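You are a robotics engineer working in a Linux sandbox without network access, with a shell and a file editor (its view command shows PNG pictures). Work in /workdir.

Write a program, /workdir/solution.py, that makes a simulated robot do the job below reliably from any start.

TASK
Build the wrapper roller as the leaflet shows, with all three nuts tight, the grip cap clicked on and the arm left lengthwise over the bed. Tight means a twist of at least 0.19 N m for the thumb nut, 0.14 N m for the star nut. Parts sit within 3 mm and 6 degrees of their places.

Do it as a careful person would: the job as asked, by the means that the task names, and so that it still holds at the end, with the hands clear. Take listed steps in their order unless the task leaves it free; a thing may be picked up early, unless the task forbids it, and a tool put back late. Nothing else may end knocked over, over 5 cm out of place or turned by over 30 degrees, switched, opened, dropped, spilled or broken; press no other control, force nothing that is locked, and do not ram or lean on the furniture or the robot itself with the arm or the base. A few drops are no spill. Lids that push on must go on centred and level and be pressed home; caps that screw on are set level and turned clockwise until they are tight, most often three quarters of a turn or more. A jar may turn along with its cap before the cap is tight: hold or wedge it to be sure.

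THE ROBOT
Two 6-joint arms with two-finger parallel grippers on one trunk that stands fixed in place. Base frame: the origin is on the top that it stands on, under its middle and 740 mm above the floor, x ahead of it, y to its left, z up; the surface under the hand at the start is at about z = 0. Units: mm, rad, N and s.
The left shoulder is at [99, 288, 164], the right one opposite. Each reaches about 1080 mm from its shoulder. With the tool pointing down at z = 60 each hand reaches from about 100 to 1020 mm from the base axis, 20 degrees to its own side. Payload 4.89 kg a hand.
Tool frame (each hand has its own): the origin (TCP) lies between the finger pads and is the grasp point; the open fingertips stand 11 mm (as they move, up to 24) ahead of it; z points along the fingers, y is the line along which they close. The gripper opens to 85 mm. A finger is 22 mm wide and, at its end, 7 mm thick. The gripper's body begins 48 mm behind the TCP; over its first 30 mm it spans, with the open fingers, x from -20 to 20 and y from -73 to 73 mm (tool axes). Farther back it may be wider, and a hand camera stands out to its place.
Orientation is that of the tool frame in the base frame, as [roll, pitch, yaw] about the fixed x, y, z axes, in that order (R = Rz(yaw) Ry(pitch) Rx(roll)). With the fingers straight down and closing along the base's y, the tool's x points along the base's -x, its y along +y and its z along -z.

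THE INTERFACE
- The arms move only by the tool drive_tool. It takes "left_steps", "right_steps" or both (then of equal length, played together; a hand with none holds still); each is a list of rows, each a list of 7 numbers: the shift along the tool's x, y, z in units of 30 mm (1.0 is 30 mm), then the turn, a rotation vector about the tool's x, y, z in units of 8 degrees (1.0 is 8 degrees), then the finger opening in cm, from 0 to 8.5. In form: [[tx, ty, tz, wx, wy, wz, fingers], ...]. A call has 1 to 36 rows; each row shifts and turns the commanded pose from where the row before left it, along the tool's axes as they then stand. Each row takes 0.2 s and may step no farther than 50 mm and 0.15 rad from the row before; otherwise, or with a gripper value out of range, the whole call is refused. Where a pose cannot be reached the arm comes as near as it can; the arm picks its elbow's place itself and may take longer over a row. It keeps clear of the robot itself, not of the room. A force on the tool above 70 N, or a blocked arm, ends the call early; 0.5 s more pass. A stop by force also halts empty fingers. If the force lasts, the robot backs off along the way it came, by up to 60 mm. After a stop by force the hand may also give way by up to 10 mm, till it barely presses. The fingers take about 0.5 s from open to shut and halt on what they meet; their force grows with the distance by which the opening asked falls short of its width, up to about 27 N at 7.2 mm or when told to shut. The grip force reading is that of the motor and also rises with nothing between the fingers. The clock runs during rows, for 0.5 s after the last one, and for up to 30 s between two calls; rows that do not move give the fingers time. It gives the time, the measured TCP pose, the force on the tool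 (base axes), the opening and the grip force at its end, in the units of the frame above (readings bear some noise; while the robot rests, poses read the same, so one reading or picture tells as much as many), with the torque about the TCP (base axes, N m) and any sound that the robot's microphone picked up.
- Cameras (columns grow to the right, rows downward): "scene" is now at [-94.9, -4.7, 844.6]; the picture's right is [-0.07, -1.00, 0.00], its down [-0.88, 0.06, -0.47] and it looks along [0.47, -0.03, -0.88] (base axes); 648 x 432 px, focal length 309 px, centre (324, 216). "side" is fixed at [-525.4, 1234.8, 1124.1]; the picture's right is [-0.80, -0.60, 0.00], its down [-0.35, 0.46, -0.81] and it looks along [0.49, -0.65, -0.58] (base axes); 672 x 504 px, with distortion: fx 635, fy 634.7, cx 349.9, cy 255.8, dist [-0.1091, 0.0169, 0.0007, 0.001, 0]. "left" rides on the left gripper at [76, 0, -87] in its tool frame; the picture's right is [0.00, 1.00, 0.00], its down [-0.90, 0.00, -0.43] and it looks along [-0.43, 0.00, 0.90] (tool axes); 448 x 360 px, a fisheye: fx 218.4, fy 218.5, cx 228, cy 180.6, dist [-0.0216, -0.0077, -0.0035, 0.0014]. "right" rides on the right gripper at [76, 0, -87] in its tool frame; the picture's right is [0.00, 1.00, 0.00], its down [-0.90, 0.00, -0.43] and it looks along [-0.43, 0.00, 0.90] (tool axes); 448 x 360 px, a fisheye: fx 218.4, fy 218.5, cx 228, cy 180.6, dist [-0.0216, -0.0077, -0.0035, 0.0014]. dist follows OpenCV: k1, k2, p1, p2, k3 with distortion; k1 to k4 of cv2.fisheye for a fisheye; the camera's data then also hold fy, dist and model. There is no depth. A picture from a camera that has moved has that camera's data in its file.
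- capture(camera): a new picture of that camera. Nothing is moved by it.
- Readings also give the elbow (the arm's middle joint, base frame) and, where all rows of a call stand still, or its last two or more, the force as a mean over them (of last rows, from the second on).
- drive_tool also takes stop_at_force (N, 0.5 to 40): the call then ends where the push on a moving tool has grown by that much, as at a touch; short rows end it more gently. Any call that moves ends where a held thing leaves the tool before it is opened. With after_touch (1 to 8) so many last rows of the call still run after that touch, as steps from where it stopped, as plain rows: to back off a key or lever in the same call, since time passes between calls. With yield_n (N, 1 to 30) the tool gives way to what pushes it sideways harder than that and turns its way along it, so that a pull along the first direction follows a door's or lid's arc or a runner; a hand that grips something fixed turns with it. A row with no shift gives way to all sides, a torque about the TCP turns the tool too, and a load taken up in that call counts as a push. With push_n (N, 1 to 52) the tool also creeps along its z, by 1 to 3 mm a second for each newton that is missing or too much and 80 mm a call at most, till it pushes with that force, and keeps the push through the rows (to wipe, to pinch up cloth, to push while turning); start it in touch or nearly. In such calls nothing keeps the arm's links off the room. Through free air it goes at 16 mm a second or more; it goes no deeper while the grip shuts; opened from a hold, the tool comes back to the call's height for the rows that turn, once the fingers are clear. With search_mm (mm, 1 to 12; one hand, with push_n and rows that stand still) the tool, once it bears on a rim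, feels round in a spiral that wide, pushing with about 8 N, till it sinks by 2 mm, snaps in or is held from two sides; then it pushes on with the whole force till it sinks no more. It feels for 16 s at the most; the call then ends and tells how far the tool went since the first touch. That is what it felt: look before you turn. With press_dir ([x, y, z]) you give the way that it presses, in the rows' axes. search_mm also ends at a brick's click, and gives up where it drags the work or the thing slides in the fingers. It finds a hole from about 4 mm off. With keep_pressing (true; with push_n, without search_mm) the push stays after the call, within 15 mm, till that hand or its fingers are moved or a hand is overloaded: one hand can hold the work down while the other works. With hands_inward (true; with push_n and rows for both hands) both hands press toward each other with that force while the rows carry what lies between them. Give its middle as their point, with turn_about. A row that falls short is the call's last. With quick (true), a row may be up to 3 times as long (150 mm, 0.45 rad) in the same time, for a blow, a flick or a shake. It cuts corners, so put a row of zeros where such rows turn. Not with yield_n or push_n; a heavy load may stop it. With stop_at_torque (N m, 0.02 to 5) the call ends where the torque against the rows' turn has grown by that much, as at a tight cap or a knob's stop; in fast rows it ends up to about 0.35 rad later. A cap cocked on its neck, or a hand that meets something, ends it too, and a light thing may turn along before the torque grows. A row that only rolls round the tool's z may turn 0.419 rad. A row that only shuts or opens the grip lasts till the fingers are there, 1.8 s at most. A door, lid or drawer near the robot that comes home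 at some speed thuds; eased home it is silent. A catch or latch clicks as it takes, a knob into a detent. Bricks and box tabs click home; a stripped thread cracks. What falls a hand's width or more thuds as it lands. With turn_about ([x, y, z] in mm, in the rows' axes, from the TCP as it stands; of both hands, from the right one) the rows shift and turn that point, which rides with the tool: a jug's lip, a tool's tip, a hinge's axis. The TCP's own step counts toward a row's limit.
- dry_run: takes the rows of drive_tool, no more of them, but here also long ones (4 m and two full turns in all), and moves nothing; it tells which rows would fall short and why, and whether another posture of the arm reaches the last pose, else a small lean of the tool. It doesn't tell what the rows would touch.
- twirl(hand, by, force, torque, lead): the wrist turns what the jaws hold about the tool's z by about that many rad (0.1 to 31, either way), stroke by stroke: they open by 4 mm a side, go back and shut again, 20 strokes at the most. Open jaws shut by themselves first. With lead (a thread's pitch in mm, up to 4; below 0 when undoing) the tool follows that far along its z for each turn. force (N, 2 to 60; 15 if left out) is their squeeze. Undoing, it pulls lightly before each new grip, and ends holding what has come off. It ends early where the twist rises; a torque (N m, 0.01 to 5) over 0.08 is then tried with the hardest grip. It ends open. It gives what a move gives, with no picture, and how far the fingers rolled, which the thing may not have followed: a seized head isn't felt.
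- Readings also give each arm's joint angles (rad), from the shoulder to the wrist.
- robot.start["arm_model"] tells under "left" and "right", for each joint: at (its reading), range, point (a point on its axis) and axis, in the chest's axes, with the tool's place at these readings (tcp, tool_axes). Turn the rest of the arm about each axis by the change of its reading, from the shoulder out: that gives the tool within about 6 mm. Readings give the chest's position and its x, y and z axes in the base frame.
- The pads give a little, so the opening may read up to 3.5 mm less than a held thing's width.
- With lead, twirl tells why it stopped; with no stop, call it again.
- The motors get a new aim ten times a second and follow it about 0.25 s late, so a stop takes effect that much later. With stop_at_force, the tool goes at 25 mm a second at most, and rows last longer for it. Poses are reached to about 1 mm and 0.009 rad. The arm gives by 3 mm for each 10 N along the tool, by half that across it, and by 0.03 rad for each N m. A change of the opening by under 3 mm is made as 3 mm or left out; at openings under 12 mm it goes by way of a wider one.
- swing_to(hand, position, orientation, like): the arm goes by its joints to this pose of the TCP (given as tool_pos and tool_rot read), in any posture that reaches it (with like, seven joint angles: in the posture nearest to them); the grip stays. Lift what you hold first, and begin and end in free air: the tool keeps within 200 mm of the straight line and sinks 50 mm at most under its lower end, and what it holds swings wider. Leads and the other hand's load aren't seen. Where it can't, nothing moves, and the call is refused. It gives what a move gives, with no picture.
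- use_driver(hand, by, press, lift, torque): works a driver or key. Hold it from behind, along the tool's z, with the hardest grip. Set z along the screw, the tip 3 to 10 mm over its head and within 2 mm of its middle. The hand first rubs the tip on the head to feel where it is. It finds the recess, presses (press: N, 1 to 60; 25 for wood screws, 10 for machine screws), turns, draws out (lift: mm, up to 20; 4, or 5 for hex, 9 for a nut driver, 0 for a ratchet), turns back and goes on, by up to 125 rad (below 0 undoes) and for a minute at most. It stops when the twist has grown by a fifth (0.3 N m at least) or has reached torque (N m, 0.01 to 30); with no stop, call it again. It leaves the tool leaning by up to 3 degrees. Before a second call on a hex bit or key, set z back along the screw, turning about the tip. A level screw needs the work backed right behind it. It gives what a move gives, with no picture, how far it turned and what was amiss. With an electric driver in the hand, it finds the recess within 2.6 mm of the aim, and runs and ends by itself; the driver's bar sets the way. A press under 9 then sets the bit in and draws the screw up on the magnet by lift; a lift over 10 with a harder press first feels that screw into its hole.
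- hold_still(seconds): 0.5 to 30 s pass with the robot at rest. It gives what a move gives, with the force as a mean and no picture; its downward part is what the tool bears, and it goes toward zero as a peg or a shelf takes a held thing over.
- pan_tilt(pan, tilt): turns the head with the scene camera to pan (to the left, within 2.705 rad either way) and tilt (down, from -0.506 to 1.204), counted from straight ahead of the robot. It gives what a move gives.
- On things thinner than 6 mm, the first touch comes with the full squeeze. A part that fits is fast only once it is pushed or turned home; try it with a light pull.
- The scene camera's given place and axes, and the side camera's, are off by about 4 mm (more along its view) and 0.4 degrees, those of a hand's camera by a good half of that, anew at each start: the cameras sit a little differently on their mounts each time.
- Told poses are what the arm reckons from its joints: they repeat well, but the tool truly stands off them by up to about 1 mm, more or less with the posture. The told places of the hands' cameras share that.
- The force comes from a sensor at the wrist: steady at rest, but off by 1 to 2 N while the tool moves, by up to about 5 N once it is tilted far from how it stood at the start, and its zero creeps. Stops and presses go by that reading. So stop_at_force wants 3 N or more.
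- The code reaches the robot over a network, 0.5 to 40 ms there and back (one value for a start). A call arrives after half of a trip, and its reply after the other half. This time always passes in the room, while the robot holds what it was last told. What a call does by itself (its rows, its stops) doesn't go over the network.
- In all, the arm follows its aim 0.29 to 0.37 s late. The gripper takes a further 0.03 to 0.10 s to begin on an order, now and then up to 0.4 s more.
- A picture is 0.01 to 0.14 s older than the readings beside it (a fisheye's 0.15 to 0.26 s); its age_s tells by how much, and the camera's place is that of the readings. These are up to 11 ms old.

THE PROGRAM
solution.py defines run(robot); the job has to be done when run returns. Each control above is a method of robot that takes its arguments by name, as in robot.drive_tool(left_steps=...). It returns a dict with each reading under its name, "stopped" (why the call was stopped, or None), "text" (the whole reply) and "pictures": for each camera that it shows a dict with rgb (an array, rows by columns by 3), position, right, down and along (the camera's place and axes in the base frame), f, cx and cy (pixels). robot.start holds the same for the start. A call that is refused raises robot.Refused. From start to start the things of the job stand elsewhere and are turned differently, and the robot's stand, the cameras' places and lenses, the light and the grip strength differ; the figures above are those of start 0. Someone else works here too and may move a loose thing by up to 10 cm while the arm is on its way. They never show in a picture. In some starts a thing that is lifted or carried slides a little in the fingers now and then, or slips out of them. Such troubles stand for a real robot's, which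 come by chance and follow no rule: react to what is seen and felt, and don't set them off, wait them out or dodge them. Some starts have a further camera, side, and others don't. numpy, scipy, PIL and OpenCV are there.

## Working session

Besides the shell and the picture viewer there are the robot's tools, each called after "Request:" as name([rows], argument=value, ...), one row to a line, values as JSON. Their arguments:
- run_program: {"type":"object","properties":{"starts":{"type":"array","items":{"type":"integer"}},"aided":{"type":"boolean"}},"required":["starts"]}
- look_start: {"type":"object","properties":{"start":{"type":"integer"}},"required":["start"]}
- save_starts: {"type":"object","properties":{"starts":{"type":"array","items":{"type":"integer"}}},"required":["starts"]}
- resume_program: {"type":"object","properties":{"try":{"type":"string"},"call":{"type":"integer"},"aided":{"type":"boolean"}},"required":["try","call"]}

Start 0 reads:
time_s: 0.0
left_tool_pos: [640.8, 451.6, 284.7]
left_tool_rot: [3.142, 0.0, -3.141]
left_ft_force: [0.0, 0.0, 0.0]
left_torque: [0.0, 0.0, 0.0]
left_gripper_width: 85.2
left_gripper_force: 0.0
left_joint angles: [-0.288, 0.183, 0.0, 1.529, 1.712, 1.571, -0.288]
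left_elbow: [136.9, 435.0, 582.0]
right_tool_pos: [551.7, -100.3, 255.5]
right_tool_rot: [3.142, 0.0, 3.141]
right_ft_force: [0.0, 0.0, 0.0]
right_torque: [0.0, 0.0, 0.0]
right_gripper_width: 85.2
right_gripper_force: 0.0
right_joint angles: [0.346, 0.208, 0.0, 1.574, 1.782, 1.571, 0.347]
right_elbow: [140.0, -384.1, 580.1]
chest position: [0.0, -0.0, 164.1]
chest axes: [[1.0, -0.0002, 0.0], [0.0002, 1.0, 0.0], [0.0, 0.0, 1.0]]
head pan, tilt: [-0.072, 1.077]
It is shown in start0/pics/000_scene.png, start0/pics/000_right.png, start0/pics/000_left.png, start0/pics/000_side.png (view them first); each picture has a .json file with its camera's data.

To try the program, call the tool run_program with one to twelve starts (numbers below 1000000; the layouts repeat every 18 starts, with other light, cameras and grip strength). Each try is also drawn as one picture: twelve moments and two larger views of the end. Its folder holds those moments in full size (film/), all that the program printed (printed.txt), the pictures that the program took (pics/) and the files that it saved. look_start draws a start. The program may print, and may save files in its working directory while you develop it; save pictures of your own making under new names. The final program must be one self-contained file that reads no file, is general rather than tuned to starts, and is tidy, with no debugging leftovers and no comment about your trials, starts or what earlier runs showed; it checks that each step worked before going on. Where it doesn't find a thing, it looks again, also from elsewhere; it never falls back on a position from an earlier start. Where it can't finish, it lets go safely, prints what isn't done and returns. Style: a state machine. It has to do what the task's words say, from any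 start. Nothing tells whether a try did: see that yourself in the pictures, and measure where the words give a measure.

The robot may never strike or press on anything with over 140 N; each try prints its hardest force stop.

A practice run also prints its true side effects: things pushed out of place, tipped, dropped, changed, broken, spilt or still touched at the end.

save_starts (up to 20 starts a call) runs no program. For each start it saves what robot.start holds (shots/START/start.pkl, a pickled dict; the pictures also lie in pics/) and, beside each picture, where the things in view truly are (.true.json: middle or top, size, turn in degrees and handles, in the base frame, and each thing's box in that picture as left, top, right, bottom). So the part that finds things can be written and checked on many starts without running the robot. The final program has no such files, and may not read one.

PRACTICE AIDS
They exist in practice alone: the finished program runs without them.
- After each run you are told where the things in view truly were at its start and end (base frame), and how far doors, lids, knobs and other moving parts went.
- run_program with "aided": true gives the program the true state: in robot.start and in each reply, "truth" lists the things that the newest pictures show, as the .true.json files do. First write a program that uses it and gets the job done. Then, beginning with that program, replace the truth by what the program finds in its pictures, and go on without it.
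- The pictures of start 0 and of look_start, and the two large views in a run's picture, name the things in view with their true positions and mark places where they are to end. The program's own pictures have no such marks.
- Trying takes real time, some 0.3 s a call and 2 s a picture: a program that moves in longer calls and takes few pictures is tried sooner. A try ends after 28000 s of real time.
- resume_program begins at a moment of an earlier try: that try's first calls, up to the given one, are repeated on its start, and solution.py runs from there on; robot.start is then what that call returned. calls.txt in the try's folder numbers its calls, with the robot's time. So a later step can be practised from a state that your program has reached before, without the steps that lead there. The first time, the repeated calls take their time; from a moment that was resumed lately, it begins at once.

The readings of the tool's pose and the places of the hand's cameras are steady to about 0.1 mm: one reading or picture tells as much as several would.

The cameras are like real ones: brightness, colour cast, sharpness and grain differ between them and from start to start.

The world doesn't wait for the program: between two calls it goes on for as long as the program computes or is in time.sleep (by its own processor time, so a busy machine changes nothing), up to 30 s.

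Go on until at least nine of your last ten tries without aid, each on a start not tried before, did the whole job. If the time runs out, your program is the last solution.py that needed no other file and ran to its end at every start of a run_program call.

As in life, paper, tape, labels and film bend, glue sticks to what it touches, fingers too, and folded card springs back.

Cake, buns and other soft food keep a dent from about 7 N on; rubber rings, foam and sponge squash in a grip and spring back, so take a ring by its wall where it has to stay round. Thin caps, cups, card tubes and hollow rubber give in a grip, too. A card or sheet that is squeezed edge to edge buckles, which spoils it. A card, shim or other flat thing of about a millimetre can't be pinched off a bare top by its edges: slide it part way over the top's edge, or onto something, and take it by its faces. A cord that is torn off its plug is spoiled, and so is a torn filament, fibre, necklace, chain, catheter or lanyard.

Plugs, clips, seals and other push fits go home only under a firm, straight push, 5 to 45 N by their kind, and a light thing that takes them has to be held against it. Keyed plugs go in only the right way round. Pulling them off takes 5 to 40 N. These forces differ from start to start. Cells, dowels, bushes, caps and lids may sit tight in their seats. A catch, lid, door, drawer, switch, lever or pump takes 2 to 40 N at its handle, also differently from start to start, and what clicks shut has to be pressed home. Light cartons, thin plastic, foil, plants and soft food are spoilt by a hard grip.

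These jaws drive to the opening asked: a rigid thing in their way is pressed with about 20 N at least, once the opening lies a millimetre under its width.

```bash
cd /workdir; ls -laR . | head -50; cat start0/pics/*.json; nproc; free -g; python3 -c "import cv2, numpy, scipy; print(cv2.__version__, numpy.__version__, scipy.__version__)"; pip list 2>/dev/null
```

```text
.:
total 16
drwxr-xr-x  4 agent agent 4096 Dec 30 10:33 .
drwxr-xr-x 22 root  root  4096 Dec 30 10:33 ..
drwxr-xr-x  2 agent agent 4096 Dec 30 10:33 pics
drwxr-xr-x  3 agent agent 4096 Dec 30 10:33 start0

./pics:
total 8
drwxr-xr-x 2 agent agent 4096 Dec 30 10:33 .
drwxr-xr-x 4 agent agent 4096 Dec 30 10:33 ..

./start0:
total 12
drwxr-xr-x 3 agent agent 4096 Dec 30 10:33 .
drwxr-xr-x 4 agent agent 4096 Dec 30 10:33 ..
drwxr-xr-x 2 agent agent 4096 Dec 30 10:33 pics

./start0/pics:
total 1260
drwxr-xr-x 2 agent agent   4096 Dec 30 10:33 .
drwxr-xr-x 3 agent agent   4096 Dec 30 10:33 ..
-rw-r--r-- 1 agent agent    269 Jan  1  1970 000_left.json
-rw-r--r-- 1 agent agent 200928 Jan  1  1970 000_left.png
-rw-r--r-- 1 agent agent    270 Jan  1  1970 000_right.json
-rw-r--r-- 1 agent agent 239813 Jan  1  1970 000_right.png
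-rw-r--r-- 1 agent agent    193 Jan  1  1970 000_scene.json
-rw-r--r-- 1 agent agent 382115 Jan  1  1970 000_scene.png
-rw-r--r-- 1 agent agent    276 Jan  1  1970 000_side.json
-rw-r--r-- 1 agent agent 430886 Jan  1  1970 000_side.png
{"position": [565.2, 452.2, 371.4], "right": [0.0002, 1.0, -0.0004], "down": [0.9026, -0.0, 0.4305], "along": [0.4305, -0.0005, -0.9026], "f": 218.4, "cx": 228.0, "cy": 180.6, "fy": 218.5, "dist": [-0.0216, -0.0077, -0.0035, 0.0014], "model": "fisheye", "age_s": 0.204}{"position": [475.6, -99.6, 342.0], "right": [0.001, 1.0, 0.0003], "down": [0.9027, -0.0011, 0.4305], "along": [0.4305, -0.0002, -0.9027], "f": 218.4, "cx": 228.0, "cy": 180.6, "fy": 218.5, "dist": [-0.0216, -0.0077, -0.0035, 0.0014], "model": "fisheye", "age_s": 0.182}{"position": [-94.9, -4.7, 844.6], "right": [-0.072, -0.9974, 0.0], "down": [-0.8779, 0.0634, -0.4746], "along": [0.4734, -0.0342, -0.8802], "f": 308.6, "cx": 324.0, "cy": 216.0, "age_s": 0.04}{"position": [-525.4, 1234.8, 1124.1], "right": [-0.8011, -0.5985, 0.0], "down": [-0.3469, 0.4644, -0.8149], "along": [0.4877, -0.6528, -0.5797], "f": 635.0, "cx": 349.9, "cy": 255.8, "fy": 634.7, "dist": [-0.1091, 0.0169, 0.0007, 0.001, 0], "model": "radial", "age_s": 0.099}2
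               total        used        free      shared  buff/cache   available
Mem:               3           0           3           0           0           3
Swap:              0           0           0
4.12.0 2.3.5 1.16.1
```

View /workdir/start0/pics/000_scene.png

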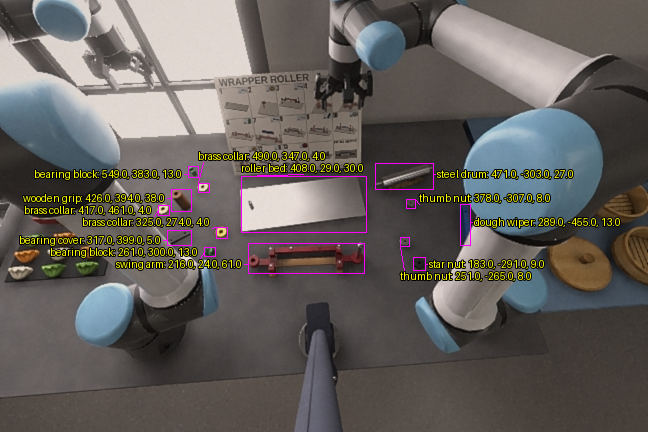

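View /workdir/start0/pics/000_right.png

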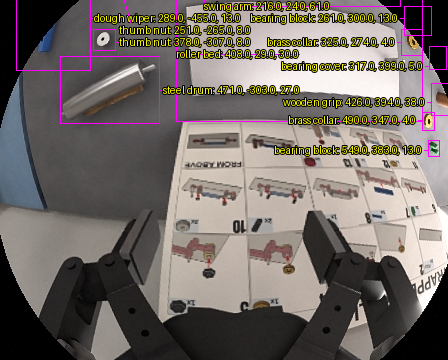

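View /workdir/start0/pics/000_left.png

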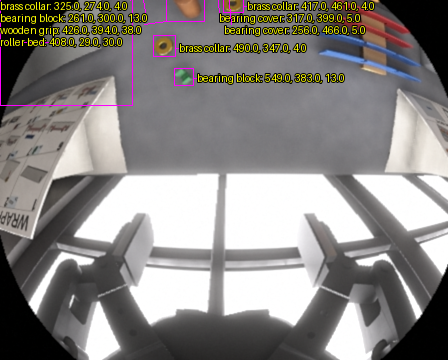

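View /workdir/start0/pics/000_side.png

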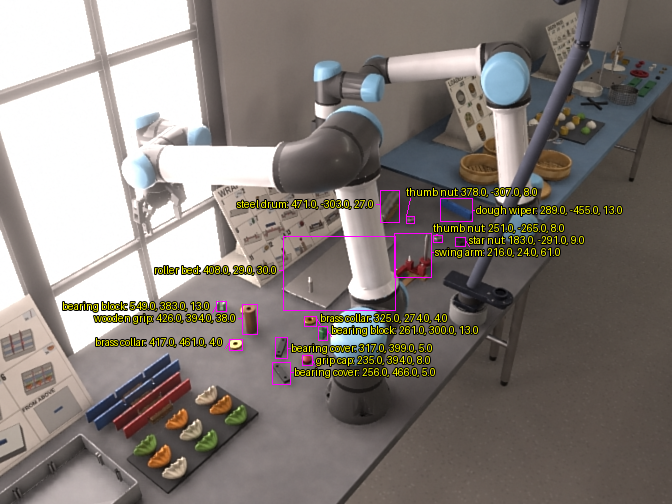

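Request:
save_starts(starts=[0,1,2,3,4,5,6,7,8,9,10,11,12,13,14,15,16,17])

```text
shots/0: start.pkl, pics/000_scene.true.json, pics/000_right.true.json, pics/000_left.true.json, pics/000_side.true.json
shots/1: start.pkl, pics/000_scene.true.json, pics/000_right.true.json, pics/000_left.true.json, pics/000_side.true.json
shots/2: start.pkl, pics/000_scene.true.json, pics/000_right.true.json, pics/000_left.true.json, pics/000_side.true.json
shots/3: start.pkl, pics/000_scene.true.json, pics/000_right.true.json, pics/000_left.true.json, pics/000_side.true.json
shots/4: start.pkl, pics/000_scene.true.json, pics/000_right.true.json, pics/000_left.true.json, pics/000_side.true.json
shots/5: start.pkl, pics/000_scene.true.json, pics/000_right.true.json, pics/000_left.true.json, pics/000_side.true.json
shots/6: start.pkl, pics/000_scene.true.json, pics/000_right.true.json, pics/000_left.true.json, pics/000_side.true.json
shots/7: start.pkl, pics/000_scene.true.json, pics/000_right.true.json, pics/000_left.true.json, pics/000_side.true.json
shots/8: start.pkl, pics/000_scene.true.json, pics/000_right.true.json, pics/000_left.true.json, pics/000_side.true.json
shots/9: start.pkl, pics/000_scene.true.json, pics/000_right.true.json, pics/000_left.true.json, pics/000_side.true.json
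shots/10: start.pkl, pics/000_scene.true.json, pics/000_right.true.json, pics/000_left.true.json, pics/000_side.true.json
shots/11: start.pkl, pics/000_scene.true.json, pics/000_right.true.json, pics/000_left.true.json, pics/000_side.true.json
shots/12: start.pkl, pics/000_scene.true.json, pics/000_right.true.json, pics/000_left.true.json, pics/000_side.true.json
shots/13: start.pkl, pics/000_scene.true.json, pics/000_right.true.json, pics/000_left.true.json, pics/000_side.true.json
shots/14: start.pkl, pics/000_scene.true.json, pics/000_right.true.json, pics/000_left.true.json, pics/000_side.true.json
shots/15: start.pkl, pics/000_scene.true.json, pics/000_right.true.json, pics/000_left.true.json, pics/000_side.true.json
shots/16: start.pkl, pics/000_scene.true.json, pics/000_right.true.json, pics/000_left.true.json, pics/000_side.true.json
shots/17: start.pkl, pics/000_scene.true.json, pics/000_right.true.json, pics/000_left.true.json, pics/000_side.true.json
```

```bash
cd /workdir; ls -R shots/0; cat shots/0/pics/000_scene.true.json; echo; cat shots/0/pics/000_side.true.json; python3 -c "
import pickle
s=pickle.load(open('shots/0/start.pkl','rb'))
for k,v in s.items():
    if k=='pictures':
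        for c,p in v.items(): print(c,{a:(b if a!='rgb' else b.shape) for a,b in p.items()})
    else: print(k,v)
"
```

```text
shots/0:
pics
start.pkl

shots/0/pics:
000_left.json
000_left.png
000_left.true.json
000_right.json
000_right.png
000_right.true.json
000_scene.json
000_scene.png
000_scene.true.json
000_side.json
000_side.png
000_side.true.json
{"time_s": 0.0, "things": [{"name": "roller bed", "centre": [408.0, 29.0, 30.0], "size": [380.0, 150.0, 61.0], "yaw": -86.0, "tilt": 0, "foot_top_z": [0.0, 61.0], "box": [241, 176, 366, 232]}, {"name": "swing arm", "centre": [216.0, 24.0, 61.0], "size": [322.0, 70.0, 115.0], "yaw": -92.0, "tilt": 0, "foot_top_z": [4.0, 119.0], "box": [248, 243, 364, 273]}, {"name": "brass collar", "centre": [325.0, 274.0, 4.0], "size": [32.0, 32.0, 8.0], "yaw": -171.0, "tilt": 0, "foot_top_z": [0.0, 8.0], "box": [216, 227, 227, 238]}, {"name": "brass collar", "centre": [490.0, 347.0, 4.0], "size": [32.0, 32.0, 8.0], "yaw": -50.0, "tilt": 0, "foot_top_z": [0.0, 8.0], "box": [198, 183, 209, 192]}, {"name": "brass collar", "centre": [417.0, 461.0, 4.0], "size": [32.0, 32.0, 8.0], "yaw": 170.0, "tilt": 0, "foot_top_z": [0.0, 8.0], "box": [158, 205, 169, 215]}, {"name": "bearing block", "centre": [261.0, 300.0, 13.0], "size": [14.0, 22.0, 27.0], "yaw": -173.0, "tilt": 0, "foot_top_z": [0.0, 27.0], "box": [204, 247, 215, 256]}, {"name": "bearing cover", "centre": [317.0, 399.0, 5.0], "size": [16.0, 64.0, 10.0], "yaw": 28.0, "tilt": 0, "foot_top_z": [0.0, 10.0], "box": [167, 230, 191, 245]}, {"name": "bearing block", "centre": [549.0, 383.0, 13.0], "size": [14.0, 22.0, 27.0], "yaw": -52.0, "tilt": 0, "foot_top_z": [0.0, 27.0], "box": [188, 166, 198, 177]}, {"name": "bearing cover", "centre": [256.0, 466.0, 5.0], "size": [16.0, 64.0, 10.0], "yaw":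 -112.0, "tilt": 0, "foot_top_z": [0.0, 10.0]}, {"name": "dough wiper", "centre": [289.0, -455.0, 13.0], "size": [130.0, 14.0, 26.0], "yaw": -11.0, "tilt": 0, "foot_top_z": [0.0, 26.0], "box": [460, 204, 470, 245]}, {"name": "steel drum", "centre": [471.0, -303.0, 27.0], "size": [39.0, 39.0, 199.0], "yaw": 15.0, "tilt": 90, "foot_top_z": [7.0, 48.0], "box": [375, 163, 433, 189]}, {"name": "wooden grip", "centre": [426.0, 394.0, 38.0], "size": [32.0, 32.0, 75.0], "yaw": 149.0, "tilt": 0, "foot_top_z": [0.0, 75.0], "box": [171, 189, 191, 211]}, {"name": "thumb nut", "centre": [251.0, -265.0, 8.0], "size": [27.0, 27.0, 15.0], "yaw": 74.0, "tilt": 0, "foot_top_z": [0.0, 15.0], "box": [400, 237, 409, 246]}, {"name": "thumb nut", "centre": [378.0, -307.0, 8.0], "size": [27.0, 27.0, 15.0], "yaw": 61.0, "tilt": 0, "foot_top_z": [0.0, 15.0], "box": [406, 199, 415, 208]}, {"name": "star nut", "centre": [183.0, -291.0, 9.0], "size": [32.0, 32.0, 17.0], "yaw": -158.0, "tilt": 0, "foot_top_z": [0.0, 17.0], "box": [413, 257, 425, 270]}, {"name": "grip cap", "centre": [235.0, 394.0, 8.0], "size": [24.0, 24.0, 15.0], "yaw": 74.0, "tilt": 0, "foot_top_z": [0.0, 15.0]}]}
{"time_s": 0.0, "things": [{"name": "roller bed", "centre": [408.0, 29.0, 30.0], "size": [380.0, 150.0, 61.0], "yaw": -86.0, "tilt": 0, "foot_top_z": [0.0, 61.0], "box": [283, 236, 395, 310]}, {"name": "swing arm", "centre": [216.0, 24.0, 61.0], "size": [322.0, 70.0, 115.0], "yaw": -92.0, "tilt": 0, "foot_top_z": [4.0, 119.0], "box": [394, 233, 431, 277]}, {"name": "brass collar", "centre": [325.0, 274.0, 4.0], "size": [32.0, 32.0, 8.0], "yaw": -171.0, "tilt": 0, "foot_top_z": [0.0, 8.0], "box": [304, 316, 316, 326]}, {"name": "brass collar", "centre": [490.0, 347.0, 4.0], "size": [32.0, 32.0, 8.0], "yaw": -50.0, "tilt":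 0, "foot_top_z": [0.0, 8.0]}, {"name": "brass collar", "centre": [417.0, 461.0, 4.0], "size": [32.0, 32.0, 8.0], "yaw": 170.0, "tilt": 0, "foot_top_z": [0.0, 8.0], "box": [229, 339, 242, 350]}, {"name": "bearing block", "centre": [261.0, 300.0, 13.0], "size": [14.0, 22.0, 27.0], "yaw": -173.0, "tilt": 0, "foot_top_z": [0.0, 27.0], "box": [318, 326, 327, 340]}, {"name": "bearing cover", "centre": [317.0, 399.0, 5.0], "size": [16.0, 64.0, 10.0], "yaw": 28.0, "tilt": 0, "foot_top_z": [0.0, 10.0], "box": [275, 337, 287, 358]}, {"name": "bearing block", "centre": [549.0, 383.0, 13.0], "size": [14.0, 22.0, 27.0], "yaw": -52.0, "tilt": 0, "foot_top_z": [0.0, 27.0], "box": [216, 301, 226, 311]}, {"name": "bearing cover", "centre": [256.0, 466.0, 5.0], "size": [16.0, 64.0, 10.0], "yaw": -112.0, "tilt": 0, "foot_top_z": [0.0, 10.0], "box": [272, 362, 290, 384]}, {"name": "dough wiper", "centre": [289.0, -455.0, 13.0], "size": [130.0, 14.0, 26.0], "yaw": -11.0, "tilt": 0, "foot_top_z": [0.0, 26.0], "box": [440, 198, 472, 221]}, {"name": "steel drum", "centre": [471.0, -303.0, 27.0], "size": [39.0, 39.0, 199.0], "yaw": 15.0, "tilt": 90, "foot_top_z": [7.0, 48.0], "box": [380, 190, 399, 222]}, {"name": "wooden grip", "centre": [426.0, 394.0, 38.0], "size": [32.0, 32.0, 75.0], "yaw": 149.0, "tilt": 0, "foot_top_z": [0.0, 75.0], "box": [242, 304, 257, 334]}, {"name": "thumb nut", "centre": [251.0, -265.0, 8.0], "size": [27.0, 27.0, 15.0], "yaw": 74.0, "tilt": 0, "foot_top_z": [0.0, 15.0], "box": [433, 235, 442, 242]}, {"name": "thumb nut", "centre": [378.0, -307.0, 8.0], "size": [27.0, 27.0, 15.0], "yaw": 61.0, "tilt": 0, "foot_top_z": [0.0, 15.0], "box": [406, 216, 414, 223]}, {"name": "star nut", "centre": [183.0, -291.0, 9.0], "size": [32.0, 32.0, 17.0], "yaw": -158.0, "tilt": 0, "foot_top_z":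 [0.0, 17.0], "box": [455, 237, 465, 246]}, {"name": "grip cap", "centre": [235.0, 394.0, 8.0], "size": [24.0, 24.0, 15.0], "yaw": 74.0, "tilt": 0, "foot_top_z": [0.0, 15.0], "box": [302, 355, 312, 365]}]}stopped None
text time_s: 0.0
left_tool_pos: [640.8, 451.6, 284.7]
left_tool_rot: [3.142, 0.0, -3.141]
left_ft_force: [0.0, 0.0, 0.0]
left_torque: [0.0, 0.0, 0.0]
left_gripper_width: 85.2
left_gripper_force: 0.0
left_joint angles: [-0.288, 0.183, 0.0, 1.529, 1.712, 1.571, -0.288]
left_elbow: [136.9, 435.0, 582.0]
right_tool_pos: [551.7, -100.3, 255.5]
right_tool_rot: [3.142, 0.0, 3.141]
right_ft_force: [0.0, 0.0, 0.0]
right_torque: [0.0, 0.0, 0.0]
right_gripper_width: 85.2
right_gripper_force: 0.0
right_joint angles: [0.346, 0.208, 0.0, 1.574, 1.782, 1.571, 0.347]
right_elbow: [140.0, -384.1, 580.1]
chest position: [0.0, -0.0, 164.1]
chest axes: [[1.0, -0.0002, 0.0], [0.0002, 1.0, 0.0], [0.0, 0.0, 1.0]]
head pan, tilt: [-0.072, 1.077]
time_s 0.0
left_tool_pos [640.8, 451.6, 284.7]
left_tool_rot [3.142, 0.0, -3.141]
left_ft_force [0.0, 0.0, 0.0]
left_torque [0.0, 0.0, 0.0]
left_gripper_width 85.2
left_gripper_force 0.0
left_joint angles [-0.288, 0.183, 0.0, 1.529, 1.712, 1.571, -0.288]
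left_elbow [136.9, 435.0, 582.0]
right_tool_pos [551.7, -100.3, 255.5]
right_tool_rot [3.142, 0.0, 3.141]
right_ft_force [0.0, 0.0, 0.0]
right_torque [0.0, 0.0, 0.0]
right_gripper_width 85.2
right_gripper_force 0.0
right_joint angles [0.346, 0.208, 0.0, 1.574, 1.782, 1.571, 0.347]
right_elbow [140.0, -384.1, 580.1]
chest position [0.0, -0.0, 164.1]
chest axes [[1.0, -0.0002, 0.0], [0.0002, 1.0, 0.0], [0.0, 0.0, 1.0]]
head pan, tilt [-0.072, 1.077]
scene {'position': array([-94.9,  -4.7, 844.6]), 'right': array([-0.072 , -0.9974,  0.    ]), 'down': array([-0.8779,  0.0634, -0.4746]), 'along': array([ 0.4734, -0.0342, -0.8802]), 'f': 308.6, 'cx': 324.0, 'cy': 216.0, 'age_s': 0.04, 'rgb': (432, 648, 3)}
right {'position': array([475.6, -99.6, 342. ]), 'right': array([1.e-03, 1.e+00, 3.e-04]), 'down': array([ 0.9027, -0.0011,  0.4305]), 'along': array([ 4.305e-01, -2.000e-04, -9.027e-01]), 'f': 218.4, 'cx': 228.0, 'cy': 180.6, 'fy': 218.5, 'dist': array([-0.0216, -0.0077, -0.0035,  0.0014]), 'model': 'fisheye', 'age_s': 0.182, 'rgb': (360, 448, 3)}
left {'position': array([565.2, 452.2, 371.4]), 'right': array([ 2.e-04,  1.e+00, -4.e-04]), 'down': array([ 0.9026, -0.    ,  0.4305]), 'along': array([ 4.305e-01, -5.000e-04, -9.026e-01]), 'f': 218.4, 'cx': 228.0, 'cy': 180.6, 'fy': 218.5, 'dist': array([-0.0216, -0.0077, -0.0035,  0.0014]), 'model': 'fisheye', 'age_s': 0.204, 'rgb': (360, 448, 3)}
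side {'position': array([-525.4, 1234.8, 1124.1]), 'right': array([-0.8011, -0.5985,  0.    ]), 'down': array([-0.3469,  0.4644, -0.8149]), 'along': array([ 0.4877, -0.6528, -0.5797]), 'f': 635.0, 'cx': 349.9, 'cy': 255.8, 'fy': 634.7, 'dist': array([-0.1091,  0.0169,  0.0007,  0.001 ,  0.    ]), 'model': 'radial', 'age_s': 0.099, 'rgb': (504, 672, 3)}
arm_model {'left': {'at': [-0.28728, 0.18396, 0.0, 1.52821, 1.71217, 1.57062, -0.28728], 'range': [[-2.96706, 2.96706], [-1.65806, 1.95477], [0.0, 0.0], [0.03491, 2.86234], [-1.15192, 4.76475], [-2.96706, 2.96706], [-3.05433, 3.05433]], 'point': [[60.0, 420.0, 0.0], [99.1, 287.7, 0.0], [99.1, 287.7, 0.0], [136.5, 435.3, 417.9], [508.7, 545.3, 362.6], [544.7, 423.5, 362.6], [640.6, 451.8, 262.6]], 'axis': [[0.0, 0.0, -1.0], [-0.2834, 0.959, 0.0], [0.0, 0.0, 0.0], [-0.2834, 0.959, 0.0], [0.2834, -0.959, 0.0], [0.959, 0.2834, 0.0001], [-0.0001, 0.0002, 1.0]], 'slides': [False, False, False, False, False, False, False], 'tcp': [640.6, 451.8, 120.6], 'tool_axes': [[-1.0, 0.0, -0.0001], [0.0, 1.0, -0.0002], [0.0001, -0.0002, -1.0]]}, 'right': {'at': [0.3461, 0.20787, 0.0, 1.57429, 1.7825, 1.57027, 0.34662], 'range': [[-2.96706, 2.96706], [-1.65806, 1.95477], [0.0, 0.0], [0.03491, 2.86234], [-1.15192, 4.76475], [-2.96706, 2.96706], [-3.05433, 3.05433]], 'point': [[60.0, -420.0, 0.0], [13.2, -290.2, 0.0], [13.2, -290.2, 0.0], [140.2, -383.7, 415.9], [500.7, -253.7, 333.6], [457.6, -134.2, 333.6], [551.7, -100.2, 233.7]], 'axis': [[0.0, 0.0, 1.0], [-0.3392, 0.9407, 0.0], [0.0, 0.0, 0.0], [-0.3392, 0.9407, 0.0], [0.3392, -0.9407, 0.0], [-0.9407, -0.3392, -0.0003], [0.0001, 0.0006, -1.0]], 'slides': [False, False, False, False, False, False, False], 'tcp': [551.7, -100.1, 91.6], 'tool_axes': [[-1.0, 0.0005, -0.0001], [0.0005, 1.0, 0.0006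], [0.0001, 0.0006, -1.0]]}}
```

```bash
cd /workdir; mkdir -p v; cat > mont.py <<'E'
import pickle, numpy as np, cv2
ims=[]
for i in range(18):
    s=pickle.load(open(f'shots/{i}/start.pkl','rb'))
    im=s['pictures']['scene']['rgb'][:,:,::-1].copy()
    cv2.putText(im,str(i)+' '+','.join(s['pictures'].keys()),(5,20),0,0.6,(0,255,255),2)
    ims.append(im)
for k in range(3):
    m=np.vstack([np.hstack(ims[k*6+r*2:k*6+r*2+2]) for r in range(3)])
    cv2.imwrite(f'v/mont{k}.png',m)
E
python3 mont.py
```

```text
(no output)
```

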